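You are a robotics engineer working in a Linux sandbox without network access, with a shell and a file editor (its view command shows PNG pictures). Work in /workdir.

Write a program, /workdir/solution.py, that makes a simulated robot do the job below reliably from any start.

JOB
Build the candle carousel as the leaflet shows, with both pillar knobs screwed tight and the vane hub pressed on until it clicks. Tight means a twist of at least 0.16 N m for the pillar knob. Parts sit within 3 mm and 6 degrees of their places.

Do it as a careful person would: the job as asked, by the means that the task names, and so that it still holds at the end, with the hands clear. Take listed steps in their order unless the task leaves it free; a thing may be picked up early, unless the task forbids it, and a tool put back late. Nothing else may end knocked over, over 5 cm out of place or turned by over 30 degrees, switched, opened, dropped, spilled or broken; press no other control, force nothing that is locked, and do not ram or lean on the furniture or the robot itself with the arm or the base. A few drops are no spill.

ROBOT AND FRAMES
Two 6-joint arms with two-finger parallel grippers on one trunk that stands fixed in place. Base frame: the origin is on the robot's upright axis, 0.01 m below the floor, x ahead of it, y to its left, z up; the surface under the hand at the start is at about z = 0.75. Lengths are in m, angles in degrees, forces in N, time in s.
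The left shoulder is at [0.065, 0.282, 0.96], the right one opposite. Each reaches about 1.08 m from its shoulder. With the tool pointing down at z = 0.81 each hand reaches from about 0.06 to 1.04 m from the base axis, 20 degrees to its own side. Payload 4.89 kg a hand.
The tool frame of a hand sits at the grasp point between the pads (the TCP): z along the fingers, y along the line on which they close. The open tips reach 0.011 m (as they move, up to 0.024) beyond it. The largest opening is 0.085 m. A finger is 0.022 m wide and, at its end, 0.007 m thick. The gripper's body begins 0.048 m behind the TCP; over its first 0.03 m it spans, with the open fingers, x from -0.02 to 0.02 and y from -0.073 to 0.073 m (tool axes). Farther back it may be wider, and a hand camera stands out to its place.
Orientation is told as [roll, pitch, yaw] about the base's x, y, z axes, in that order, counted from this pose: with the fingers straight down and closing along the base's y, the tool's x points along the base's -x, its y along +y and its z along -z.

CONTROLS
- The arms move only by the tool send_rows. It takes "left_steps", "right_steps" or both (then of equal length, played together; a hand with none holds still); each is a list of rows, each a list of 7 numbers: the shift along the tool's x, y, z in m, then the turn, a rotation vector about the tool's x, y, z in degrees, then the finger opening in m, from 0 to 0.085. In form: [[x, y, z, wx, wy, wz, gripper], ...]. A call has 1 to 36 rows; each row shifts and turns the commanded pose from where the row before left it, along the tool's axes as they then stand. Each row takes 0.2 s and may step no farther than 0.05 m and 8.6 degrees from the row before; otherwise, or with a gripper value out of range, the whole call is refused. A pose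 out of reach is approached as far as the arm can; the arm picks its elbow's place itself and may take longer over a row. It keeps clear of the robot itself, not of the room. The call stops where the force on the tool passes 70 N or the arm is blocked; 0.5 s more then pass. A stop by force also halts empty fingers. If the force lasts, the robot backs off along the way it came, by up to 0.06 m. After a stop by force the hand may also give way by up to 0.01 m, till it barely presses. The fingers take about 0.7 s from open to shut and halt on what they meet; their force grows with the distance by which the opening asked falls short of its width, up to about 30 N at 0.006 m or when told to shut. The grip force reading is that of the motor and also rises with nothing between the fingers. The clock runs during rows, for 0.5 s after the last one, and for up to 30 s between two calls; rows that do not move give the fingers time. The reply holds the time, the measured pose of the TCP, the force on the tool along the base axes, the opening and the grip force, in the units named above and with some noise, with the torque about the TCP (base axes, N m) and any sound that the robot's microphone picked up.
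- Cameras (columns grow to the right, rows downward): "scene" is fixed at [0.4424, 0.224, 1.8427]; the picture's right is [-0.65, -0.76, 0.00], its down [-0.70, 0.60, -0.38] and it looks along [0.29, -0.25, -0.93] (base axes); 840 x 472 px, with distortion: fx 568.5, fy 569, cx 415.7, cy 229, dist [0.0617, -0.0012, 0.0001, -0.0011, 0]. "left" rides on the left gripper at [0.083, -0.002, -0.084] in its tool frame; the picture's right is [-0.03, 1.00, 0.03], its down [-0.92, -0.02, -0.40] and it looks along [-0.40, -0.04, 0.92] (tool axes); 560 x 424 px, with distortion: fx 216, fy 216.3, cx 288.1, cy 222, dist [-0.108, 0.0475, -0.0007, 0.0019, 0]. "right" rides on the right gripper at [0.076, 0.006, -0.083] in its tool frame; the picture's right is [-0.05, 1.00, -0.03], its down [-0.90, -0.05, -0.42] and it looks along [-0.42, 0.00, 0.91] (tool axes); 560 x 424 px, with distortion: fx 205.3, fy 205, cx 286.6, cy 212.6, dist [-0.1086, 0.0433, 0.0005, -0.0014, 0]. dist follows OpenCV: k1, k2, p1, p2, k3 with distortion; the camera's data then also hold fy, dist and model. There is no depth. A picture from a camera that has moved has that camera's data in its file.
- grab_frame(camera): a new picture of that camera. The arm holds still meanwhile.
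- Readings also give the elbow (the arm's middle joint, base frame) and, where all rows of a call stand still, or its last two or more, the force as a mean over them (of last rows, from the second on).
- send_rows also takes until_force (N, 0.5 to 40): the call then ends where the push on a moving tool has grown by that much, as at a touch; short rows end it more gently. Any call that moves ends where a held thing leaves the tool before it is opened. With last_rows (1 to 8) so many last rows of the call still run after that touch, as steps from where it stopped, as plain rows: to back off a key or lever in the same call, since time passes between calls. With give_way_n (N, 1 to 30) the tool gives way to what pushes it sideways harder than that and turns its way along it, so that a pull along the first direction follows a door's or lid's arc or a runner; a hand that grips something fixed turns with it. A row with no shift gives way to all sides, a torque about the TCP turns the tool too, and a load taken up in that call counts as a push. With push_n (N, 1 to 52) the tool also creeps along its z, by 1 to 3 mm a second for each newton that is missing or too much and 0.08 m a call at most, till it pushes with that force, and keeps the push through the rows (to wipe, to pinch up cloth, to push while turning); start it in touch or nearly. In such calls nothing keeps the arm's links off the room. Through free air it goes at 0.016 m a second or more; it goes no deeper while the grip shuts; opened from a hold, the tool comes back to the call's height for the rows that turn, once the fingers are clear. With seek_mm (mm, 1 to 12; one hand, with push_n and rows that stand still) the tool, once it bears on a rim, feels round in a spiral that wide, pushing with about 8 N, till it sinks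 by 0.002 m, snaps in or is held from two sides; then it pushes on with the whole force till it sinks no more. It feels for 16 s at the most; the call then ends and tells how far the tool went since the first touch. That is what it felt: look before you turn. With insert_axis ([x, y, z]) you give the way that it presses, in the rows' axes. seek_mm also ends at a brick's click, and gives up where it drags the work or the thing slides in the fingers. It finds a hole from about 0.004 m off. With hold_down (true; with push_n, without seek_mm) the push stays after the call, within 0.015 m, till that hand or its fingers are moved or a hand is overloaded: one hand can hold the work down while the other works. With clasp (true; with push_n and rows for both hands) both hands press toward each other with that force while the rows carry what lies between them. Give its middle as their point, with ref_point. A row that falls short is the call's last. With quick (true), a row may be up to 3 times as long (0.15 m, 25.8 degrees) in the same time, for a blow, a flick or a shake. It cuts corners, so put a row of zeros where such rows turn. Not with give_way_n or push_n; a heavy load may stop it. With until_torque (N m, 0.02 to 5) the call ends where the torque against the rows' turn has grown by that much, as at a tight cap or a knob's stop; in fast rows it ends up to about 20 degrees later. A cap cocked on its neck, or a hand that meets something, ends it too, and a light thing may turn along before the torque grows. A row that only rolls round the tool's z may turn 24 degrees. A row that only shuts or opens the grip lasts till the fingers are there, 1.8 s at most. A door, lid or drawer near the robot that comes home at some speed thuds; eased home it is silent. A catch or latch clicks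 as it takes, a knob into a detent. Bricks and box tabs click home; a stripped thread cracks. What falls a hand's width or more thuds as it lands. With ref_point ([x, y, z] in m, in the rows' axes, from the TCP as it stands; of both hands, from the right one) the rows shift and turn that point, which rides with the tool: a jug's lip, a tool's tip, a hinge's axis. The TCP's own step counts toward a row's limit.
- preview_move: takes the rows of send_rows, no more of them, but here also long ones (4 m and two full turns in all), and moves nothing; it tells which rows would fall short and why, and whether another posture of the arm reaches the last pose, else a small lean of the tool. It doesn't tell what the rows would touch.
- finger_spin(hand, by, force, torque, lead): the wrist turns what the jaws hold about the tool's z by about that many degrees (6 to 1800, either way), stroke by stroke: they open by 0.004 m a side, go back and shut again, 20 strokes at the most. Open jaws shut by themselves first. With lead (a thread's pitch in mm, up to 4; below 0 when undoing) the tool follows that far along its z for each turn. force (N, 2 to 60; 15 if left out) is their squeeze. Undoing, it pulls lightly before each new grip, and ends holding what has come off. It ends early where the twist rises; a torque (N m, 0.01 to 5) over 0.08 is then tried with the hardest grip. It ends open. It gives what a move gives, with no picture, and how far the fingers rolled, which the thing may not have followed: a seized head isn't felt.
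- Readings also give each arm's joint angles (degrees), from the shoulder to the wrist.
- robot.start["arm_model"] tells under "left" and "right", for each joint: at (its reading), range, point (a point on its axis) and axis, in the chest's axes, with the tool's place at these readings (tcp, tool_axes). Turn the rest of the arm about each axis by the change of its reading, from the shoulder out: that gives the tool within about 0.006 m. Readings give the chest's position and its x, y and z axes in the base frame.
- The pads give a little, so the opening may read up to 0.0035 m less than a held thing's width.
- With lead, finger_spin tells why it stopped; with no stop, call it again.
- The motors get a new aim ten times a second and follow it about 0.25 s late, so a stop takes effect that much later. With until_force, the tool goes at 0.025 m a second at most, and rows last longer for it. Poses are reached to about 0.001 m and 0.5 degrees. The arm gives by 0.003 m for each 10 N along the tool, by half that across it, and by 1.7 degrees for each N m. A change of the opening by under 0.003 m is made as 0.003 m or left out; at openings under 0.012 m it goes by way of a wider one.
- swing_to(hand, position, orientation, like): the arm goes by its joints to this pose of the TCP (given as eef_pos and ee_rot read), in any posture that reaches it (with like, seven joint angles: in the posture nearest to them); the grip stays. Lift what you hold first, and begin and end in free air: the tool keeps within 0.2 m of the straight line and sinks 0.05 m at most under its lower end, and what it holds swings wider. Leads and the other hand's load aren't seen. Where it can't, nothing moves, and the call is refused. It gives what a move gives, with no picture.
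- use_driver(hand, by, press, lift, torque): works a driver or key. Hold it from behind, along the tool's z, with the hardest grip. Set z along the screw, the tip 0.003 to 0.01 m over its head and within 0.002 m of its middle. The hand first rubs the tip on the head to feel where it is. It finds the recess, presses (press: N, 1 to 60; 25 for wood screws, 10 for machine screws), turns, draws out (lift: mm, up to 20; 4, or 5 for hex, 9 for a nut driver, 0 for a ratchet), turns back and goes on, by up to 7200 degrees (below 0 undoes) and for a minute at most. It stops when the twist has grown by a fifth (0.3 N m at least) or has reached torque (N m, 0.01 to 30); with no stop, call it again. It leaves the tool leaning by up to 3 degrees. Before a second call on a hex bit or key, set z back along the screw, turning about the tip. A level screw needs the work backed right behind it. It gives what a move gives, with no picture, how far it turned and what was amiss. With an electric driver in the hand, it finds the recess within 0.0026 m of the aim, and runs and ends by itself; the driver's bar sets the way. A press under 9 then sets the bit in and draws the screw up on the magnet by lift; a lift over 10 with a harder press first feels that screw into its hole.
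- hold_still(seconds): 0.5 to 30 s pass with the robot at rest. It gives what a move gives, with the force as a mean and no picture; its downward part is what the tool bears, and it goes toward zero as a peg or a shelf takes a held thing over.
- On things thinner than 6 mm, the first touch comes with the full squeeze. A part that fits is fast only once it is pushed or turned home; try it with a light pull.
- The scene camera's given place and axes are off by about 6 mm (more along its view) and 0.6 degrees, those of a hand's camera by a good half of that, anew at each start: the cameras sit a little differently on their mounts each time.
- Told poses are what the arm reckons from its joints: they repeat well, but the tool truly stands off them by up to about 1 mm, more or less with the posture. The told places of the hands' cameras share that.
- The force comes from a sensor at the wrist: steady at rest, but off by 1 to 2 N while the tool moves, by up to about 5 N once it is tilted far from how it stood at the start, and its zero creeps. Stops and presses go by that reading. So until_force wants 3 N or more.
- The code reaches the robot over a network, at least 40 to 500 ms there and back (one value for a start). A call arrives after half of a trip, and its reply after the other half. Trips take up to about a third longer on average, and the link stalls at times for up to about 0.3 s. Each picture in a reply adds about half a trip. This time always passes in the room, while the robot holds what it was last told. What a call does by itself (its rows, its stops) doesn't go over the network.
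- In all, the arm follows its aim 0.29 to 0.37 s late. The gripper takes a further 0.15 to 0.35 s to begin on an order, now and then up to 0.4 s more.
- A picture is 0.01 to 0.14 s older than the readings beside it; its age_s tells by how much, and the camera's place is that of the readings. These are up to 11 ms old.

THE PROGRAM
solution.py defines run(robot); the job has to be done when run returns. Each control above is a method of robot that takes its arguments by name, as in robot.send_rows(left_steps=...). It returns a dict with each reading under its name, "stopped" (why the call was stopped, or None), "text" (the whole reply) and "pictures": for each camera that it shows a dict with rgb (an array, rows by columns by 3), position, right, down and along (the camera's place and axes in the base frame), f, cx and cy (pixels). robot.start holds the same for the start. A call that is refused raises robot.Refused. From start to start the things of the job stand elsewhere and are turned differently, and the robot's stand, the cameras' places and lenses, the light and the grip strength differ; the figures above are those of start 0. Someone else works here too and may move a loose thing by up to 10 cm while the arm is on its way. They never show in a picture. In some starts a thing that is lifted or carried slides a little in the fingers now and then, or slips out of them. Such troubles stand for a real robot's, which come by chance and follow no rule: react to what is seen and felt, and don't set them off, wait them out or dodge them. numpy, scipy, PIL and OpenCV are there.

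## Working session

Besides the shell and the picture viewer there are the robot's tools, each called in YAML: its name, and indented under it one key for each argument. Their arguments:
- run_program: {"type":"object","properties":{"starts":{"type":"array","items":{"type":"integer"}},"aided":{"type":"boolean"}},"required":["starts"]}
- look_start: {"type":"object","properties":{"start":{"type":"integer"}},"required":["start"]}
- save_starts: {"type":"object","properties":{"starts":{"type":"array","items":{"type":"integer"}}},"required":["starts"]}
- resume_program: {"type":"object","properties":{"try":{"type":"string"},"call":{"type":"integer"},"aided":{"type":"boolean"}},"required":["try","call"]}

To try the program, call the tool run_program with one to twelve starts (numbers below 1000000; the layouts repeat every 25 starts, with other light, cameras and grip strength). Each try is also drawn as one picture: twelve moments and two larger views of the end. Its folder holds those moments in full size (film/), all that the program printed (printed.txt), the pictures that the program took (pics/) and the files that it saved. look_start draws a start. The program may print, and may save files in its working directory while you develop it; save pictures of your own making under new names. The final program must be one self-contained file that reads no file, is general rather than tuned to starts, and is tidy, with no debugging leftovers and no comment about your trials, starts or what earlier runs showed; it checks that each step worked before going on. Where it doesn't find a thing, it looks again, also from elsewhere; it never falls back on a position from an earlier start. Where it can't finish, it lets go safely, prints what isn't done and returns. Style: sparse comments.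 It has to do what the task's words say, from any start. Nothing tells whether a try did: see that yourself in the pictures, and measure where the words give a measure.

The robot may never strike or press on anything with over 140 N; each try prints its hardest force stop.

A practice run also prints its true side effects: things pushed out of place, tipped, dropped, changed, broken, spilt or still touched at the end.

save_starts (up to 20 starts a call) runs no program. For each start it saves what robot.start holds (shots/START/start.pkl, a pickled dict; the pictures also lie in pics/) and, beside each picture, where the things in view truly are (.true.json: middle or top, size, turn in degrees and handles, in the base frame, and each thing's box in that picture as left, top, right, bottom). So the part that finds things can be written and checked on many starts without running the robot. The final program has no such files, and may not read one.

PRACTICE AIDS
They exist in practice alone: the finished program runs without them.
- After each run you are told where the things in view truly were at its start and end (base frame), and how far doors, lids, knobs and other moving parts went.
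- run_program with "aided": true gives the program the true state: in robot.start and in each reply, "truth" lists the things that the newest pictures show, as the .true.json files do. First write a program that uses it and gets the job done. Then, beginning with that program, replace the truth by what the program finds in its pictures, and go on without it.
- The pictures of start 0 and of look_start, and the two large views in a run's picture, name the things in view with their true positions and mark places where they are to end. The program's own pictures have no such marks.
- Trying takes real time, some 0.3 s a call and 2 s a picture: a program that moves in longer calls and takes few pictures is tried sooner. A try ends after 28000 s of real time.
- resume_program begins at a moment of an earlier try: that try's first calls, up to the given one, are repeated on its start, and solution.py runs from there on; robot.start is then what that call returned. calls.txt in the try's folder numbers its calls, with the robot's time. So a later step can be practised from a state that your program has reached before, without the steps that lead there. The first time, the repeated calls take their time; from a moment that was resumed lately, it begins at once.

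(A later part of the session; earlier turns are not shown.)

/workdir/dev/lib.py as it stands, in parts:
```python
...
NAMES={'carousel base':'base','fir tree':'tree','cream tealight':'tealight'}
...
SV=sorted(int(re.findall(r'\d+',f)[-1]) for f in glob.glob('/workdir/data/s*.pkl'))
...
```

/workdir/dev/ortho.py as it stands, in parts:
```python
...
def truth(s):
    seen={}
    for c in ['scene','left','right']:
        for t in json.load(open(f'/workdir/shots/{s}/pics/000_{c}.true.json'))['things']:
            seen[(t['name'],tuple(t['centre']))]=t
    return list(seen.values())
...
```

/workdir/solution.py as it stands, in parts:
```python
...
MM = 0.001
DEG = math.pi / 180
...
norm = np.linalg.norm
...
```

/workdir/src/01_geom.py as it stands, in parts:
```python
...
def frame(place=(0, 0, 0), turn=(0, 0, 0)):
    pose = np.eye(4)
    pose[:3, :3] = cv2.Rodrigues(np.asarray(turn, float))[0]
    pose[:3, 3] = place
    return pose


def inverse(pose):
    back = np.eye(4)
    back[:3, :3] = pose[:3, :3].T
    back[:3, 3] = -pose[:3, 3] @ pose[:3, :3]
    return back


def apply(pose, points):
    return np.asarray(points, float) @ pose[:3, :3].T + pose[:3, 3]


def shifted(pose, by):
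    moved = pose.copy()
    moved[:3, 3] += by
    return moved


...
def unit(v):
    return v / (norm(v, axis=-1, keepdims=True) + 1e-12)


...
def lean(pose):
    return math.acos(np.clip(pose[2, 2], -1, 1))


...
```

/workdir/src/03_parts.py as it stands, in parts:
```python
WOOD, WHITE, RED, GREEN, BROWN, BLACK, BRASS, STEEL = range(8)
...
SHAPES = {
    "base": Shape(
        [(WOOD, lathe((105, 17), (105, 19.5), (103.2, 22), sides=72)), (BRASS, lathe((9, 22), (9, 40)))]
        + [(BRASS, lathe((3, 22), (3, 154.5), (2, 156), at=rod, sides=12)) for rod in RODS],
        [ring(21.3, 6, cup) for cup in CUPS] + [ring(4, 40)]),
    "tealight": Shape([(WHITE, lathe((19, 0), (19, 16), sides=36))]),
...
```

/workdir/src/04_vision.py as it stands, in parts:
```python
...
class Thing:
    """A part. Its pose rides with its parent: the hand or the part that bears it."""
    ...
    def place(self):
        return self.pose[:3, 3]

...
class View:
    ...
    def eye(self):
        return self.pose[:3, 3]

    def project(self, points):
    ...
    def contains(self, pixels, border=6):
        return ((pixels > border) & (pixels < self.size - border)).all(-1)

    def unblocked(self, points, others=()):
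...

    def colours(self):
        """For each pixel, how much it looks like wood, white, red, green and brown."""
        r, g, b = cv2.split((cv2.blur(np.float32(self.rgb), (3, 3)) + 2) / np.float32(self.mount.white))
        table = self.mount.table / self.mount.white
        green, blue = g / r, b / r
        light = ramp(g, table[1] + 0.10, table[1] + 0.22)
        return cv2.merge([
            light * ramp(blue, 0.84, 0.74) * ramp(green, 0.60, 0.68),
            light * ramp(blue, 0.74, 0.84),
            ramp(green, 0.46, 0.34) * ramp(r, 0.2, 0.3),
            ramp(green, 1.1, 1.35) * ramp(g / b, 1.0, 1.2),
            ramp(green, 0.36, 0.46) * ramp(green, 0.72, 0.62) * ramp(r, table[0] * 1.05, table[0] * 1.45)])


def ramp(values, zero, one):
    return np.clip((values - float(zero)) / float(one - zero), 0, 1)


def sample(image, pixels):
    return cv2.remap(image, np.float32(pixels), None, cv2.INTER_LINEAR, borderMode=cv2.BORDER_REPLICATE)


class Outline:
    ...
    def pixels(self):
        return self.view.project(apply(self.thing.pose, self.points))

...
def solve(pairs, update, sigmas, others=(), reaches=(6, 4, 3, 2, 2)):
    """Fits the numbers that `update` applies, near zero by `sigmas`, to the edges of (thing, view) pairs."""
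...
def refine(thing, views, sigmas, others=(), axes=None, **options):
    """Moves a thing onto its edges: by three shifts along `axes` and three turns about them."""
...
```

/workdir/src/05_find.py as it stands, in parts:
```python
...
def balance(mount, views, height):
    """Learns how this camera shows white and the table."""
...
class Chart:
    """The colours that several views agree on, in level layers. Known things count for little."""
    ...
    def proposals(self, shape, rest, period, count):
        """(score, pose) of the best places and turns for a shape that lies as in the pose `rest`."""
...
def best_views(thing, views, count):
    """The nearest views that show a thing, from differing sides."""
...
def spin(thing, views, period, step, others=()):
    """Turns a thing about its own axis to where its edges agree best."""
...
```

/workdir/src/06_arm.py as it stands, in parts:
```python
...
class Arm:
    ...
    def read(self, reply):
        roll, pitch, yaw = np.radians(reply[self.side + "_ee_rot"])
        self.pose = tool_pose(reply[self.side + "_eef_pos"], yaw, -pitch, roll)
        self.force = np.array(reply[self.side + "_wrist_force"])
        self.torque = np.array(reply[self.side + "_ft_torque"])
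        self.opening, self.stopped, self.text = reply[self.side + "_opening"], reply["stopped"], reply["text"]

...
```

View /workdir/tmp/a.png

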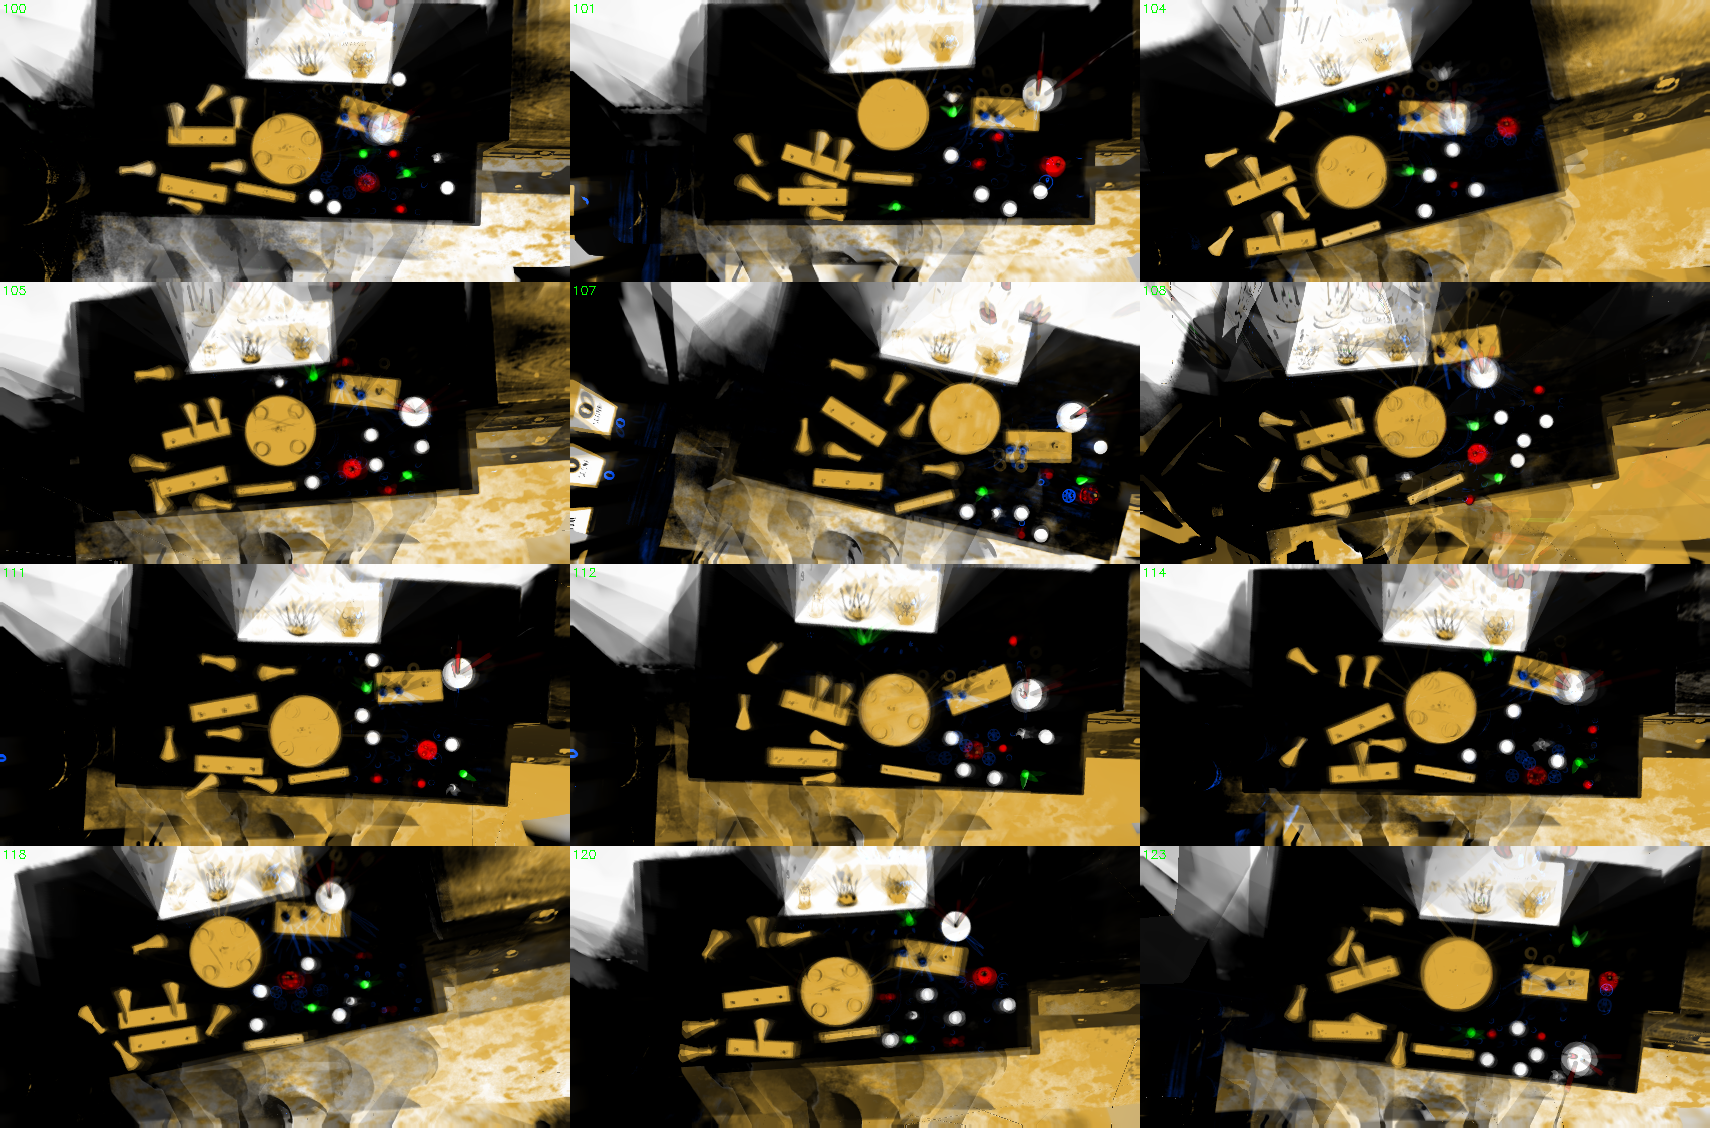

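```bash
cd /workdir && python3 - <<'E'
s=open('src/04_vision.py').read()
s=s.replace('''    def colours(self):
        """For each pixel, how much it looks like wood, white, red, green and brown."""
        r, g, b = cv2.split((cv2.blur(np.float32(self.rgb), (3, 3)) + 2) / np.float32(self.mount.white))
''','''    def colours(self, pixels=None):
        """How much these pixels, or all, look like wood, white, red, green and brown."""
        rgb = cv2.blur(self.rgb, (3, 3)) if pixels is None else sample(self.rgb, pixels[None])
        r, g, b = cv2.split((np.float32(rgb) + 2) / np.float32(self.mount.white))
''').replace("ramp(green, 0.46, 0.34) * ramp(r, 0.2, 0.3)","ramp(green, 0.58, 0.44) * ramp(r, 0.2, 0.3)")
open('src/04_vision.py','w').write(s)
E
cat >> src/05_find.py <<'E'


def likeness(thing, views, others=()):
    """The share of a thing's visible skin that has its colour."""
    shape, pose, scores = thing.shape, thing.pose, []
    chosen = np.flatnonzero(shape.colours <= BROWN)[:120]
    points, normals = apply(pose, shape.skin[chosen]), shape.normals[chosen] @ pose[:3, :3].T
    for view in views:
        seen = (normals * unit(view.eye - points)).sum(1) > 0.3
        seen &= view.unblocked(points, [t for t in others if t is not thing])
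        if seen.any():
            scores += list(view.colours(view.project(points))[0, seen, shape.colours[chosen][seen]])
    return sum(scores) / (len(scores) + 1)


def resting(kind, roll=0, pitch=0):
    pose = frame(turn=Y * pitch * DEG) @ frame(turn=X * roll * DEG)
    return shifted(pose, -Z * apply(pose, SHAPES[kind].points)[:, 2].min())


def freedom(across=0, up=0, tilt=0, turn=0):
    return np.array([across * MM, across * MM, up * MM, tilt * DEG, tilt * DEG, turn * DEG])


KIT = {"base": 1, "leaflet": 1, "stand": 1, "rack": 2, "crossbar": 1, "turntable": 1, "tealight": 4,
       "hub": 1, "pillar": 2, "knob": 2, "tree": 2, "snowman": 1, "vane": 6}
PERIOD = {"base": 180, "leaflet": 360, "stand": 180, "rack": 180, "crossbar": 180, "turntable": 120,
          "hub": 60, "vane": 360}
SPIN_STEP = {"base": 2.5, "turntable": 5, "hub": 7.5}
TOPS = {"base": 22 * MM, "stand": 12 * MM, "rack": 20 * MM}
LYING_VANE = resting("vane", -35.5, 8.5)
FALLEN = {"vane": [(roll, 0) for roll in range(0, 360, 30)], "tree": [(0, 87), (0, 105)],
          "snowman": [(0, 86), (0, 97)], "pillar": [(0, 90)], "turntable": [(0, 30), (0, 108)],
          "hub": [(0, 90), (0, 137)], "knob": [(0, 90), (0, 180)], "tealight": [(0, 90)], "crossbar": [(90, 0)]}
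COARSE = (8, 6, 4, 3, 2, 2)


class Scene:
    """The table's height and the things on it."""

    def __init__(self):
        self.height, self.things = 0.745, []

    def all(self, kind):
        return [t for t in self.things if t.kind == kind]

    def ground(self, place):
        tops = [TOPS[t.kind] for t in self.things if t.kind in TOPS and t.shape.contains(
            apply(inverse(t.pose), [[*place[:2], self.height + TOPS[t.kind] - 2 * MM]]))[0]]
        return self.height + max(tops, default=0)

    def clashes(self, thing, others):
        points = apply(thing.pose, thing.shape.skin[:100] - 0.5 * MM * thing.shape.normals[:100])
        return any(t.shape.contains(apply(inverse(t.pose), points), 4 * MM * (t.kind == thing.kind)).mean() > 0.25
                   for t in others if norm(t.middle - thing.middle) < t.shape.radius + thing.shape.radius)

    def guesses(self, kind, chart, count, fallen):
        rests = [resting(kind, *angles) for angles in FALLEN.get(kind, [])] if fallen else [np.eye(4)]
        if kind == "vane" and not fallen:
            rests = [LYING_VANE, frame(Z * 22 * MM, Y * 3 * DEG)]
        on_top = kind not in TOPS and (fallen or kind != "vane")
        found = []
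        for rest, rise in itertools.product(rests, (0, 12 * MM, 21 * MM) if on_top else [0]):
            period = 360 if fallen else 0 if kind in SPIN_STEP else PERIOD.get(kind, 0)
            rest = shifted(rest, Z * (self.height + rise))
            for score, pose in chart.proposals(SHAPES[kind], rest, period * DEG, count):
                thing = Thing(kind, pose)
                if not on_top or kind == "vane" or abs(self.ground(thing.middle) - self.height - rise) < 4 * MM:
                    found.append((score, thing))
        return [thing for _, thing in sorted(found, key=lambda f: -f[0])]

    def judge(self, thing, views, fallen):
        """Fits a guess to the pictures and rates it."""
        views = best_views(thing, views, 4)
        tilt = 20 if fallen else 8 * (thing.kind == "vane")
        turn = 8 * (fallen or thing.kind in PERIOD)
        if thing.kind in SPIN_STEP:
            refine(thing, views, freedom(5, 1, tilt, turn * fallen), self.things, reaches=(8, 5, 3))
            spin(thing, views[:3], PERIOD[thing.kind] * DEG, SPIN_STEP[thing.kind] * DEG, self.things)
        edges = refine(thing, views, freedom(5, 6 if tilt else 0.3, tilt, turn), self.things, reaches=COARSE)
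        if thing.kind == "rack":
            spin(thing, views, 2 * math.pi, math.pi)
        thing.rating = edges * min(1, 0.3 + likeness(thing, views, self.things))
        return thing.rating

    def search(self, kind, count, chart, views):
        """Up to `count` things of a kind that are not yet in the scene."""
        rated, found = [], []
        for fallen in (False, True):
            for thing in self.guesses(kind, chart, count + 3, fallen)[:24]:
                sure = [t for t in found if t.rating > SURE.get(kind, 0.5)]
                if len(sure) == count:
                    return sure
                if not self.clashes(thing, sure) and self.judge(thing, views, fallen) > 0.33:
                    rated.append(thing)
                    found = []
                    for t in sorted(rated, key=lambda t: -t.rating):
                        if len(found) < count and not self.clashes(t, found + self.things):
                            found.append(t)
        return found

    def calibrate(self, views, reaches):
        """Fits the cameras' mounts, the table's height and the places of the level things together."""
        things = [t for t in self.things if t.kind in ("base", "tealight", "rack", "crossbar", "hub")
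                  and lean(t.pose) < DEG]
        mounts = list(dict.fromkeys(v.mount for v in views))
        fixes, poses, height = [m.fix for m in mounts], [t.pose for t in things], self.height

        def update(x):
            self.height = height + x[12]
            for mount, fix, change in zip(mounts, fixes, x[:12].reshape(2, 6)):
                mount.fix = fix @ frame(change[:3], change[3:])
            for thing, pose, (dx, dy, turn) in zip(things, poses, x[13:].reshape(-1, 3)):
                thing.pose = shifted(pose @ frame(turn=Z * turn), (dx, dy, x[12]))

        pairs = [(t, v) for t in things for v in views if norm(v.eye - t.middle) < 0.5]
        solve(pairs, update, [*freedom(4, 4, 0.5, 0.5)] * 2 + [0.01] + [0.005, 0.005, 0.03] * len(things),
              self.things, reaches)

    def survey(self, views):
        for mount in {v.mount for v in views}:
            balance(mount, [v for v in views if v.mount is mount], self.height)
        chart = Chart(views, *TABLE)
        self.things = []
        for kind in ("tealight", "rack", "crossbar"):
            for thing in self.guesses(kind, chart, KIT[kind], False):
                if not self.clashes(thing, self.things):
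                    self.things.append(thing)
        self.calibrate(views, (9, 7, 5, 3, 2))
        self.things = []
        self.complete(views)
        self.calibrate(views, (2, 2))

    def complete(self, views):
        for kind, count in KIT.items():
            if len(self.all(kind)) < count:
                chart = Chart(views, *TABLE, self.things)
                self.things += self.search(kind, count - len(self.all(kind)), chart, views)


TABLE = (0.42, -0.9), (1.25, 0.85)
SURE = {"vane": 0.65}
E
cd dev; cat > tsurvey.py <<'E'
exec(open('lib.py').read())
import cProfile,pstats
def one(n):
    M,V=survey(n); t0=time.process_time(); S=Scene(); S.survey(V); T=truth(n%25); z0=[t for t in T if t['name']=='carousel base'][0]['foot_top_z'][0]
    s=f'{n} {time.process_time()-t0:.0f}s z={S.height:.4f} '
    for k in KIT:
        s+=k[:3]+('!!MISSING' if len(S.all(k))<KIT[k] else '')+':'
        for t in S.all(k):
            c=[norm(np.array(u['centre'])-Z*(z0-S.height)-t.middle*(1,1,1 if k!='base' else 0)-Z*(k=='base')*(S.height+.078)) for u in T if NAMES.get(u['name'],u['name'])==k]
            s+=f'{t.rating*100:.0f}'+(f'[!{min(c)*1e3:.0f}mm]' if len(c)==KIT[k] and min(c)>.003 else '')+(f'[lean{lean(t.pose)/DEG:.0f}]' if lean(t.pose)>.1 and not(k=='vane' and abs(lean(t.pose)/DEG-36)<5) else '')+' '
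    pickle.dump(dict(z=S.height,fix={h:M[h].fix for h in M},things=[(t.kind,t.pose) for t in S.things]),open(f'/workdir/data/w{n}.pkl','wb'))
    return s
if __name__=='__main__':
    ns=[int(a) for a in sys.argv[1:]] or SV
    if len(ns)==1:
        p=cProfile.Profile(); print(p.runcall(one,ns[0])); pstats.Stats(p).sort_stats('cumtime').print_stats('src',12)
    else:
        import multiprocessing as mp
        for s in mp.get_context('fork').Pool(2).imap(one,ns): print(s)
E
python3 tsurvey.py 100 | cut -c1-330
```

```text
100 27s z=0.7419 bas:78 lea:78 sta!!MISSING:rac:62 52 cro:80 tur:74 tea:77 77 74 72 hub:86 pil:36[!12mm] 35[!12mm] kno:88 86 tre:67 66 sno:61 van:82 81 79 77[lean75] 73 46[!372mm][lean24] 
         2536610 function calls in 26.789 seconds

   Ordered by: cumulative time
   List reduced from 313 to 72 due to restriction <'src'>
   List reduced from 72 to 12 due to restriction <12>

   ncalls  tottime  percall  cumtime  percall filename:lineno(function)
        1    0.000    0.000   26.601   26.601 /workdir/src/05_find.py:225(survey)
        1    0.001    0.001   24.277   24.277 /workdir/src/05_find.py:239(complete)
       13    0.001    0.000   23.022    1.771 /workdir/src/05_find.py:191(search)
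       19    0.004    0.000   21.315    1.122 /workdir/src/05_find.py:162(guesses)
       78    7.025    0.090   21.289    0.273 /workdir/src/05_find.py:48(proposals)
     6234    2.298    0.000   12.333    0.002 /workdir/src/05_find.py:36(layer)
     7040    0.014    0.000    8.959    0.001 /workdir/src/04_vision.py:114(sample)
       52    0.001    0.000    2.914    0.056 /workdir/src/05_find.py:177(judge)
       57    0.066    0.001    2.669    0.047 /workdir/src/04_vision.py:152(solve)
       55    0.001    0.000    1.982    0.036 /workdir/src/04_vision.py:180(refine)
     2238    0.036    0.000    1.626    0.001 /workdir/src/04_vision.py:121(__init__)
    31366    0.981    0.000    1.608    0.000 /workdir/src/04_vision.py:55(project)
```

```bash
cd /workdir; ls; wc -l src/*.py dev/*.py; cat src/01_geom.py src/02_shapes.py src/03_parts.py
```

```text
data
dev
pics
runs
shots
solution.py
src
start0
tmp
   92 src/01_geom.py
   98 src/02_shapes.py
   75 src/03_parts.py
  205 src/04_vision.py
  247 src/05_find.py
  138 src/06_arm.py
   69 dev/base0.py
   70 dev/base1.py
   39 dev/base2.py
   19 dev/cal0.py
   19 dev/cam.py
    6 dev/d9.py
   66 dev/dims.py
   50 dev/exp.py
   35 dev/lib.py
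   22 dev/ortho.py
   10 dev/q.py
   28 dev/rect.py
   12 dev/sheet.py
   19 dev/tsurvey.py
 1319 total
"""Builds the candle carousel with two arms.

The parts are found by fitting their shapes to edges in the hand cameras'
pictures. Each is measured again in the fingers, set in place by touch, and
checked by sight before the next step of the leaflet begins.
"""
import functools
import itertools
import math

import cv2
import numpy as np
from scipy.spatial import ConvexHull, cKDTree
from scipy.spatial.transform import Rotation

cv2.setNumThreads(1)

MM = 0.001
DEG = math.pi / 180
X, Y, Z = np.eye(3)
norm = np.linalg.norm


class Trouble(Exception):
    """A step did not work."""


# ---------------------------------------------------------------- geometry

def frame(place=(0, 0, 0), turn=(0, 0, 0)):
    pose = np.eye(4)
    pose[:3, :3] = cv2.Rodrigues(np.asarray(turn, float))[0]
    pose[:3, 3] = place
    return pose


def inverse(pose):
    back = np.eye(4)
    back[:3, :3] = pose[:3, :3].T
    back[:3, 3] = -pose[:3, 3] @ pose[:3, :3]
    return back


def apply(pose, points):
    return np.asarray(points, float) @ pose[:3, :3].T + pose[:3, 3]


def shifted(pose, by):
    moved = pose.copy()
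    moved[:3, 3] += by
    return moved


def turned(pose, turn, about):
    return frame(about, turn) @ frame(-np.asarray(about)) @ pose


def turn_of(pose):
    return Rotation.from_matrix(pose[:3, :3]).as_rotvec()


def unit(v):
    return v / (norm(v, axis=-1, keepdims=True) + 1e-12)


def swing(a, b):
    """The shortest turn that takes direction a to direction b."""
    axis = np.cross(a, b)
    return unit(axis) * math.atan2(norm(axis), a @ b)


def heading(v):
    return math.atan2(v[1], v[0])


def polar(radius, angle, z=0.0):
    return np.array([radius * math.cos(angle), radius * math.sin(angle), z])


def wrap(angle, period=2 * math.pi):
    return (angle + period / 2) % period - period / 2


def lean(pose):
    return math.acos(np.clip(pose[2, 2], -1, 1))


def spread(a, b, spacing):
    count = max(1, round(norm(b - a) / spacing))
    return a + np.outer((np.arange(count) + 0.5) / count, b - a)


# ------------------------------------------------------------------ shapes
# Shapes are written in millimetres.

def ring(radius, z, at=(0, 0, 0), sides=24):
    return np.array([polar(radius, 2 * math.pi * k / sides, z) for k in range(sides)]) + at


def lathe(*profile, at=(0, 0, 0), sides=24):
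    return np.vstack([ring(r, z, at, sides) for r, z in profile])


def block(xs, ys, zs):
    return np.array(list(itertools.product(xs, ys, zs)), float)


def square(half, at, angle=0.0):
    return apply(frame(at, Z * (angle + 45 * DEG)), ring(half * math.sqrt(2), 0, sides=4))


def thin(points, spacing):
    return np.unique(np.floor(points / spacing), axis=0, return_index=True)[1]


class Shape:
    """Convex pieces, each with a colour, and the outlines of holes in their tops."""

    def __init__(self, pieces, holes=(), spacing=1.5 * MM):
        self.pieces, self.painted, edges, skin = [], [], [], []
        random = np.random.default_rng(0)
        for colour, corners in pieces:
            hull = ConvexHull(corners * MM)
            points, normals = hull.points, hull.equations[:, :3]
            middle = (points.min(0) + points.max(0)) / 2
            planes = np.unique(hull.equations.round(6), axis=0)
            self.pieces.append((planes, middle, norm(points - middle, axis=1).max()))
            self.painted.append((colour, points))
            for i, k in itertools.product(range(len(normals)), range(3)):
                j = hull.neighbors[i, k]
                if i < j and normals[i] @ normals[j] < 0.9999:
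                    a, b = points[np.delete(hull.simplices[i], k)]
                    sharp = normals[i] @ normals[j] < 0.5
                    edges += [[*p, *unit(b - a), *normals[i], *normals[j], sharp]
                              for p in spread(a, b, spacing)]
            triangles = points[hull.simplices]
            areas = norm(np.cross(triangles[:, 1] - triangles[:, 0], triangles[:, 2] - triangles[:, 0]), axis=1)
            chosen = random.choice(len(areas), round(hull.area / spacing ** 2), p=areas / areas.sum())
            dots = (triangles[chosen] * random.dirichlet((1, 1, 1), len(chosen))[..., None]).sum(1)
            skin.append(np.column_stack([dots, normals[chosen], np.full(len(chosen), colour)]))
        for outline in holes:
            for a, b in zip(outline * MM, np.roll(outline, 1, 0) * MM):
                edges += [[*p, *unit(b - a), *Z, *Z, 1] for p in spread(a, b, spacing * 0.7)]
        edges = np.array(edges)
        self.points, self.tangents = edges[:, 0:3], edges[:, 3:6]
        self.faces, self.sharp = (edges[:, 6:9], edges[:, 9:12]), edges[:, 12] > 0
        self.middle = (self.points.min(0) + self.points.max(0)) / 2
        self.radius = norm(self.points - self.middle, axis=1).max()
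        skin = random.permutation(np.vstack(skin))
        skin = skin[thin(skin[:, :3], 3 * MM)]
        skin = random.permutation(skin[~self.contains(skin[:, :3] + 0.2 * MM * skin[:, 3:6])])
        self.skin, self.normals, self.colours = skin[:, :3], skin[:, 3:6], skin[:, 6].astype(int)
        self.cloud = np.vstack([self.points[thin(self.points, 4 * MM)], self.skin[thin(self.skin, 9 * MM)]])

    def contains(self, points, margin=0.0):
        inside = np.zeros(len(points), bool)
        for planes, middle, radius in self.pieces:
            near = np.flatnonzero(norm(points - middle, axis=1) < radius + margin)
            inside[near] |= (points[near] @ planes[:, :3].T + planes[:, 3] < margin).all(1)
        return inside

    def outline(self, eye, spacing):
        """Indices of the edge points that show from the eye."""
        view = eye - self.points
        a, b = ((face * view).sum(1) > 0 for face in self.faces)
        chosen = np.flatnonzero((a != b) | (a & self.sharp))
        if spacing > 1.5 * MM:
            chosen = chosen[(chosen * 0.618034) % 1 < 1.5 * MM / spacing]
        return chosen[~self.hides(eye, self.points[chosen], -0.15 * MM)]

    def hides(self, eye, points, margin):
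        hidden = np.zeros(len(points), bool)
        rays = unit(points - eye)
        for planes, middle, radius in self.pieces:
            to = middle - eye
            near = np.flatnonzero(~hidden & (to @ to - (rays @ to) ** 2 < (radius + 2 * margin) ** 2))
            if len(near):
                start = planes[:, :3] @ eye + planes[:, 3] - margin
                end = points[near] @ planes[:, :3].T + planes[:, 3] - margin
                cut = start / (start - end + 1e-15)
                enters = np.where(start > 0, np.where(end < 0, cut, 2), 0).max(1)
                leaves = np.where((start <= 0) & (end > 0), cut, 1).min(1)
                hidden[near] = enters < leaves
        return hidden


def tip_reach(opening):
    return math.sqrt(0.0575 ** 2 - (opening / 2 - 0.0057) ** 2) - 0.0337




WOOD, WHITE, RED, GREEN, BROWN, BLACK, BRASS, STEEL = range(8)
CUPS = [polar(75, (45 + 90 * k) * DEG, 22) for k in range(4)]
RODS = [polar(74, 180 * k * DEG) for k in range(2)]
PEGS = [polar(27, 120 * k * DEG, 29) for k in range(3)]
BLADE = np.vstack([block([x], (-half, half), (-0.4, 0.4))
                   for x, half in ((34, 7.2), (86.6, 21.1), (91.4, 18.8), (97.7, 4.5))])
SHAPES = {
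    "base": Shape(
        [(WOOD, lathe((105, 17), (105, 19.5), (103.2, 22), sides=72)), (BRASS, lathe((9, 22), (9, 40)))]
        + [(BRASS, lathe((3, 22), (3, 154.5), (2, 156), at=rod, sides=12)) for rod in RODS],
        [ring(21.3, 6, cup) for cup in CUPS] + [ring(4, 40)]),
    "tealight": Shape([(WHITE, lathe((19, 0), (19, 16), sides=36))]),
    "turntable": Shape(
        [(WHITE, lathe((42, 23), (42, 29), sides=48)), (RED, lathe((6.4, 29), (6.9, 80), (6.6, 104))),
         (STEEL, lathe((2.8, 104), (2.8, 152), (1, 158), sides=12)),
         (BRASS, lathe((1.5, 0), (3, 3), (3, 23), sides=12))]
        + [(BRASS, lathe((2.3, 0), (2.3, 8), (1.5, 10.3), at=peg, sides=12)) for peg in PEGS]),
    "tree": Shape(
        [(BROWN, lathe((10.3, 0), (10.3, 17))), (GREEN, lathe((12.4, 17), (6.9, 30.7))),
         (GREEN, lathe((10.4, 30.7), (4.7, 44))), (GREEN, lathe((7.4, 44), (0.5, 60)))]),
    "snowman": Shape(
        [(BROWN, lathe((10.3, 0), (10.3, 17))),
         (WHITE, lathe((9.3, 17), (11.3, 20), (12.1, 25), (10.3, 31), (4.8, 37))),
         (WHITE, lathe((5, 37), (8.6, 40.5), (9, 45), (6.8, 49.5), (5, 50.2))),
         (BLACK, lathe((8.9, 50.2), (8.9, 51.7))), (BLACK, lathe((5.4, 51.7), (5.4, 60)))]),
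    "pillar": Shape(
        [(BROWN, lathe((12, 0), (12, 7.8), (9.5, 10.8))), (BROWN, lathe((9.5, 10.8), (10, 56), (9.5, 101.2))),
         (BROWN, lathe((9.5, 101.2), (12, 104.2), (12, 112)))], [ring(4.4, 112, sides=12)]),
    "crossbar": Shape(
        [(WOOD, block((-88.2, 88.2), (-12.2, 12.2), (0, 12)))],
        [ring(3.3, 12, at, 12) for at in RODS + [(0, 0, 0)]]),
    "knob": Shape([(RED, lathe((8.8, 0), (12.6, 5.5), (12.7, 11), (11.5, 16), (8.6, 19.5), (3.5, 22)))]),
    "hub": Shape(
        [(RED, lathe((29.2, 0), (29.2, 14.7), sides=36)), (BRASS, lathe((7, 14.7), (7, 32.7), (3, 39)))],
        [square(3.95, polar(20, 60 * k * DEG, 14.7), 60 * k * DEG) for k in range(6)]),
    "vane": Shape(
        [(WOOD, block((-5.2, 34), (-5.9, 5.9), (0, 11.8))),
         (WOOD, np.vstack([square(half, Z * z) for half, z in ((3.9, 0), (3.9, -9.3), (2.7, -11.3))])),
         (WOOD, apply(frame(Z * 6, X * 32 * DEG), BLADE))]),
    "rack": Shape([(WOOD, block((-23, 23), (-100, 100), (0, 20)))],
                  [square(4.1, (-9, y, 20)) for y in (-72, 0, 72)]),
    "stand": Shape([(WOOD, block((-45, 45), (-100, 100), (0, 12)))]),
    "leaflet": Shape([(WHITE, apply(frame(turn=Y * 30 * DEG), block((0, 1), (-210, 210), (1, 297))))],
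                     spacing=4 * MM),
}
def hand_boxes(opening, lens):
    """The hand as boxes (pose, half size) in its tool frame; the fingertips come first."""
    tip, half = tip_reach(opening), opening / 2

    def link(a, b, width, thickness):
        a, b = np.array(a, float), np.array(b, float)
        return frame((a + b) / 2, swing(Z, unit(b - a))), np.array([width, thickness, norm(b - a)]) / 2

    boxes = [link((0, s * (half + 0.0037), tip - 0.0375), (0, s * (half + 0.0037), tip), 0.022, 0.0074)
             for s in (1, -1)]
    for s in (1, -1):
        knuckle = (0, s * 0.062, -0.070 - 0.24 * opening)
        boxes += [link((0, s * (half + 0.010), tip - 0.048), (0, s * (half + 0.010), tip - 0.006), 0.017, 0.007),
                  link((0, s * (half + 0.018), tip - 0.060), (0, s * (half + 0.018), tip - 0.039), 0.028, 0.036),
                  link((0, s * 0.0132, -0.078), (0, s * (half + 0.0085), tip - 0.039), 0.039, 0.014),
                  link(knuckle, (0, s * (half + 0.028), tip - 0.046), 0.028, 0.014)]
    camera = lens @ frame((0, 0, -0.012))
    return boxes + [link((0, 0, -0.110), (0, 0, -0.049), 0.040, 0.086),
                    link((-0.047, 0, -0.126), (-0.047, 0, -0.082), 0.024, 0.038),
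                    link((0.036, 0, -0.126), camera[:3, 3], 0.012, 0.024),
                    (camera, np.array([0.015, 0.018, 0.014]))]


def hand_shape(opening, lens):
    return Shape([(BLACK, apply(pose, block(*zip(-half, half))) / MM)
                  for pose, half in hand_boxes(opening, lens)[:11]], spacing=1.0)
```

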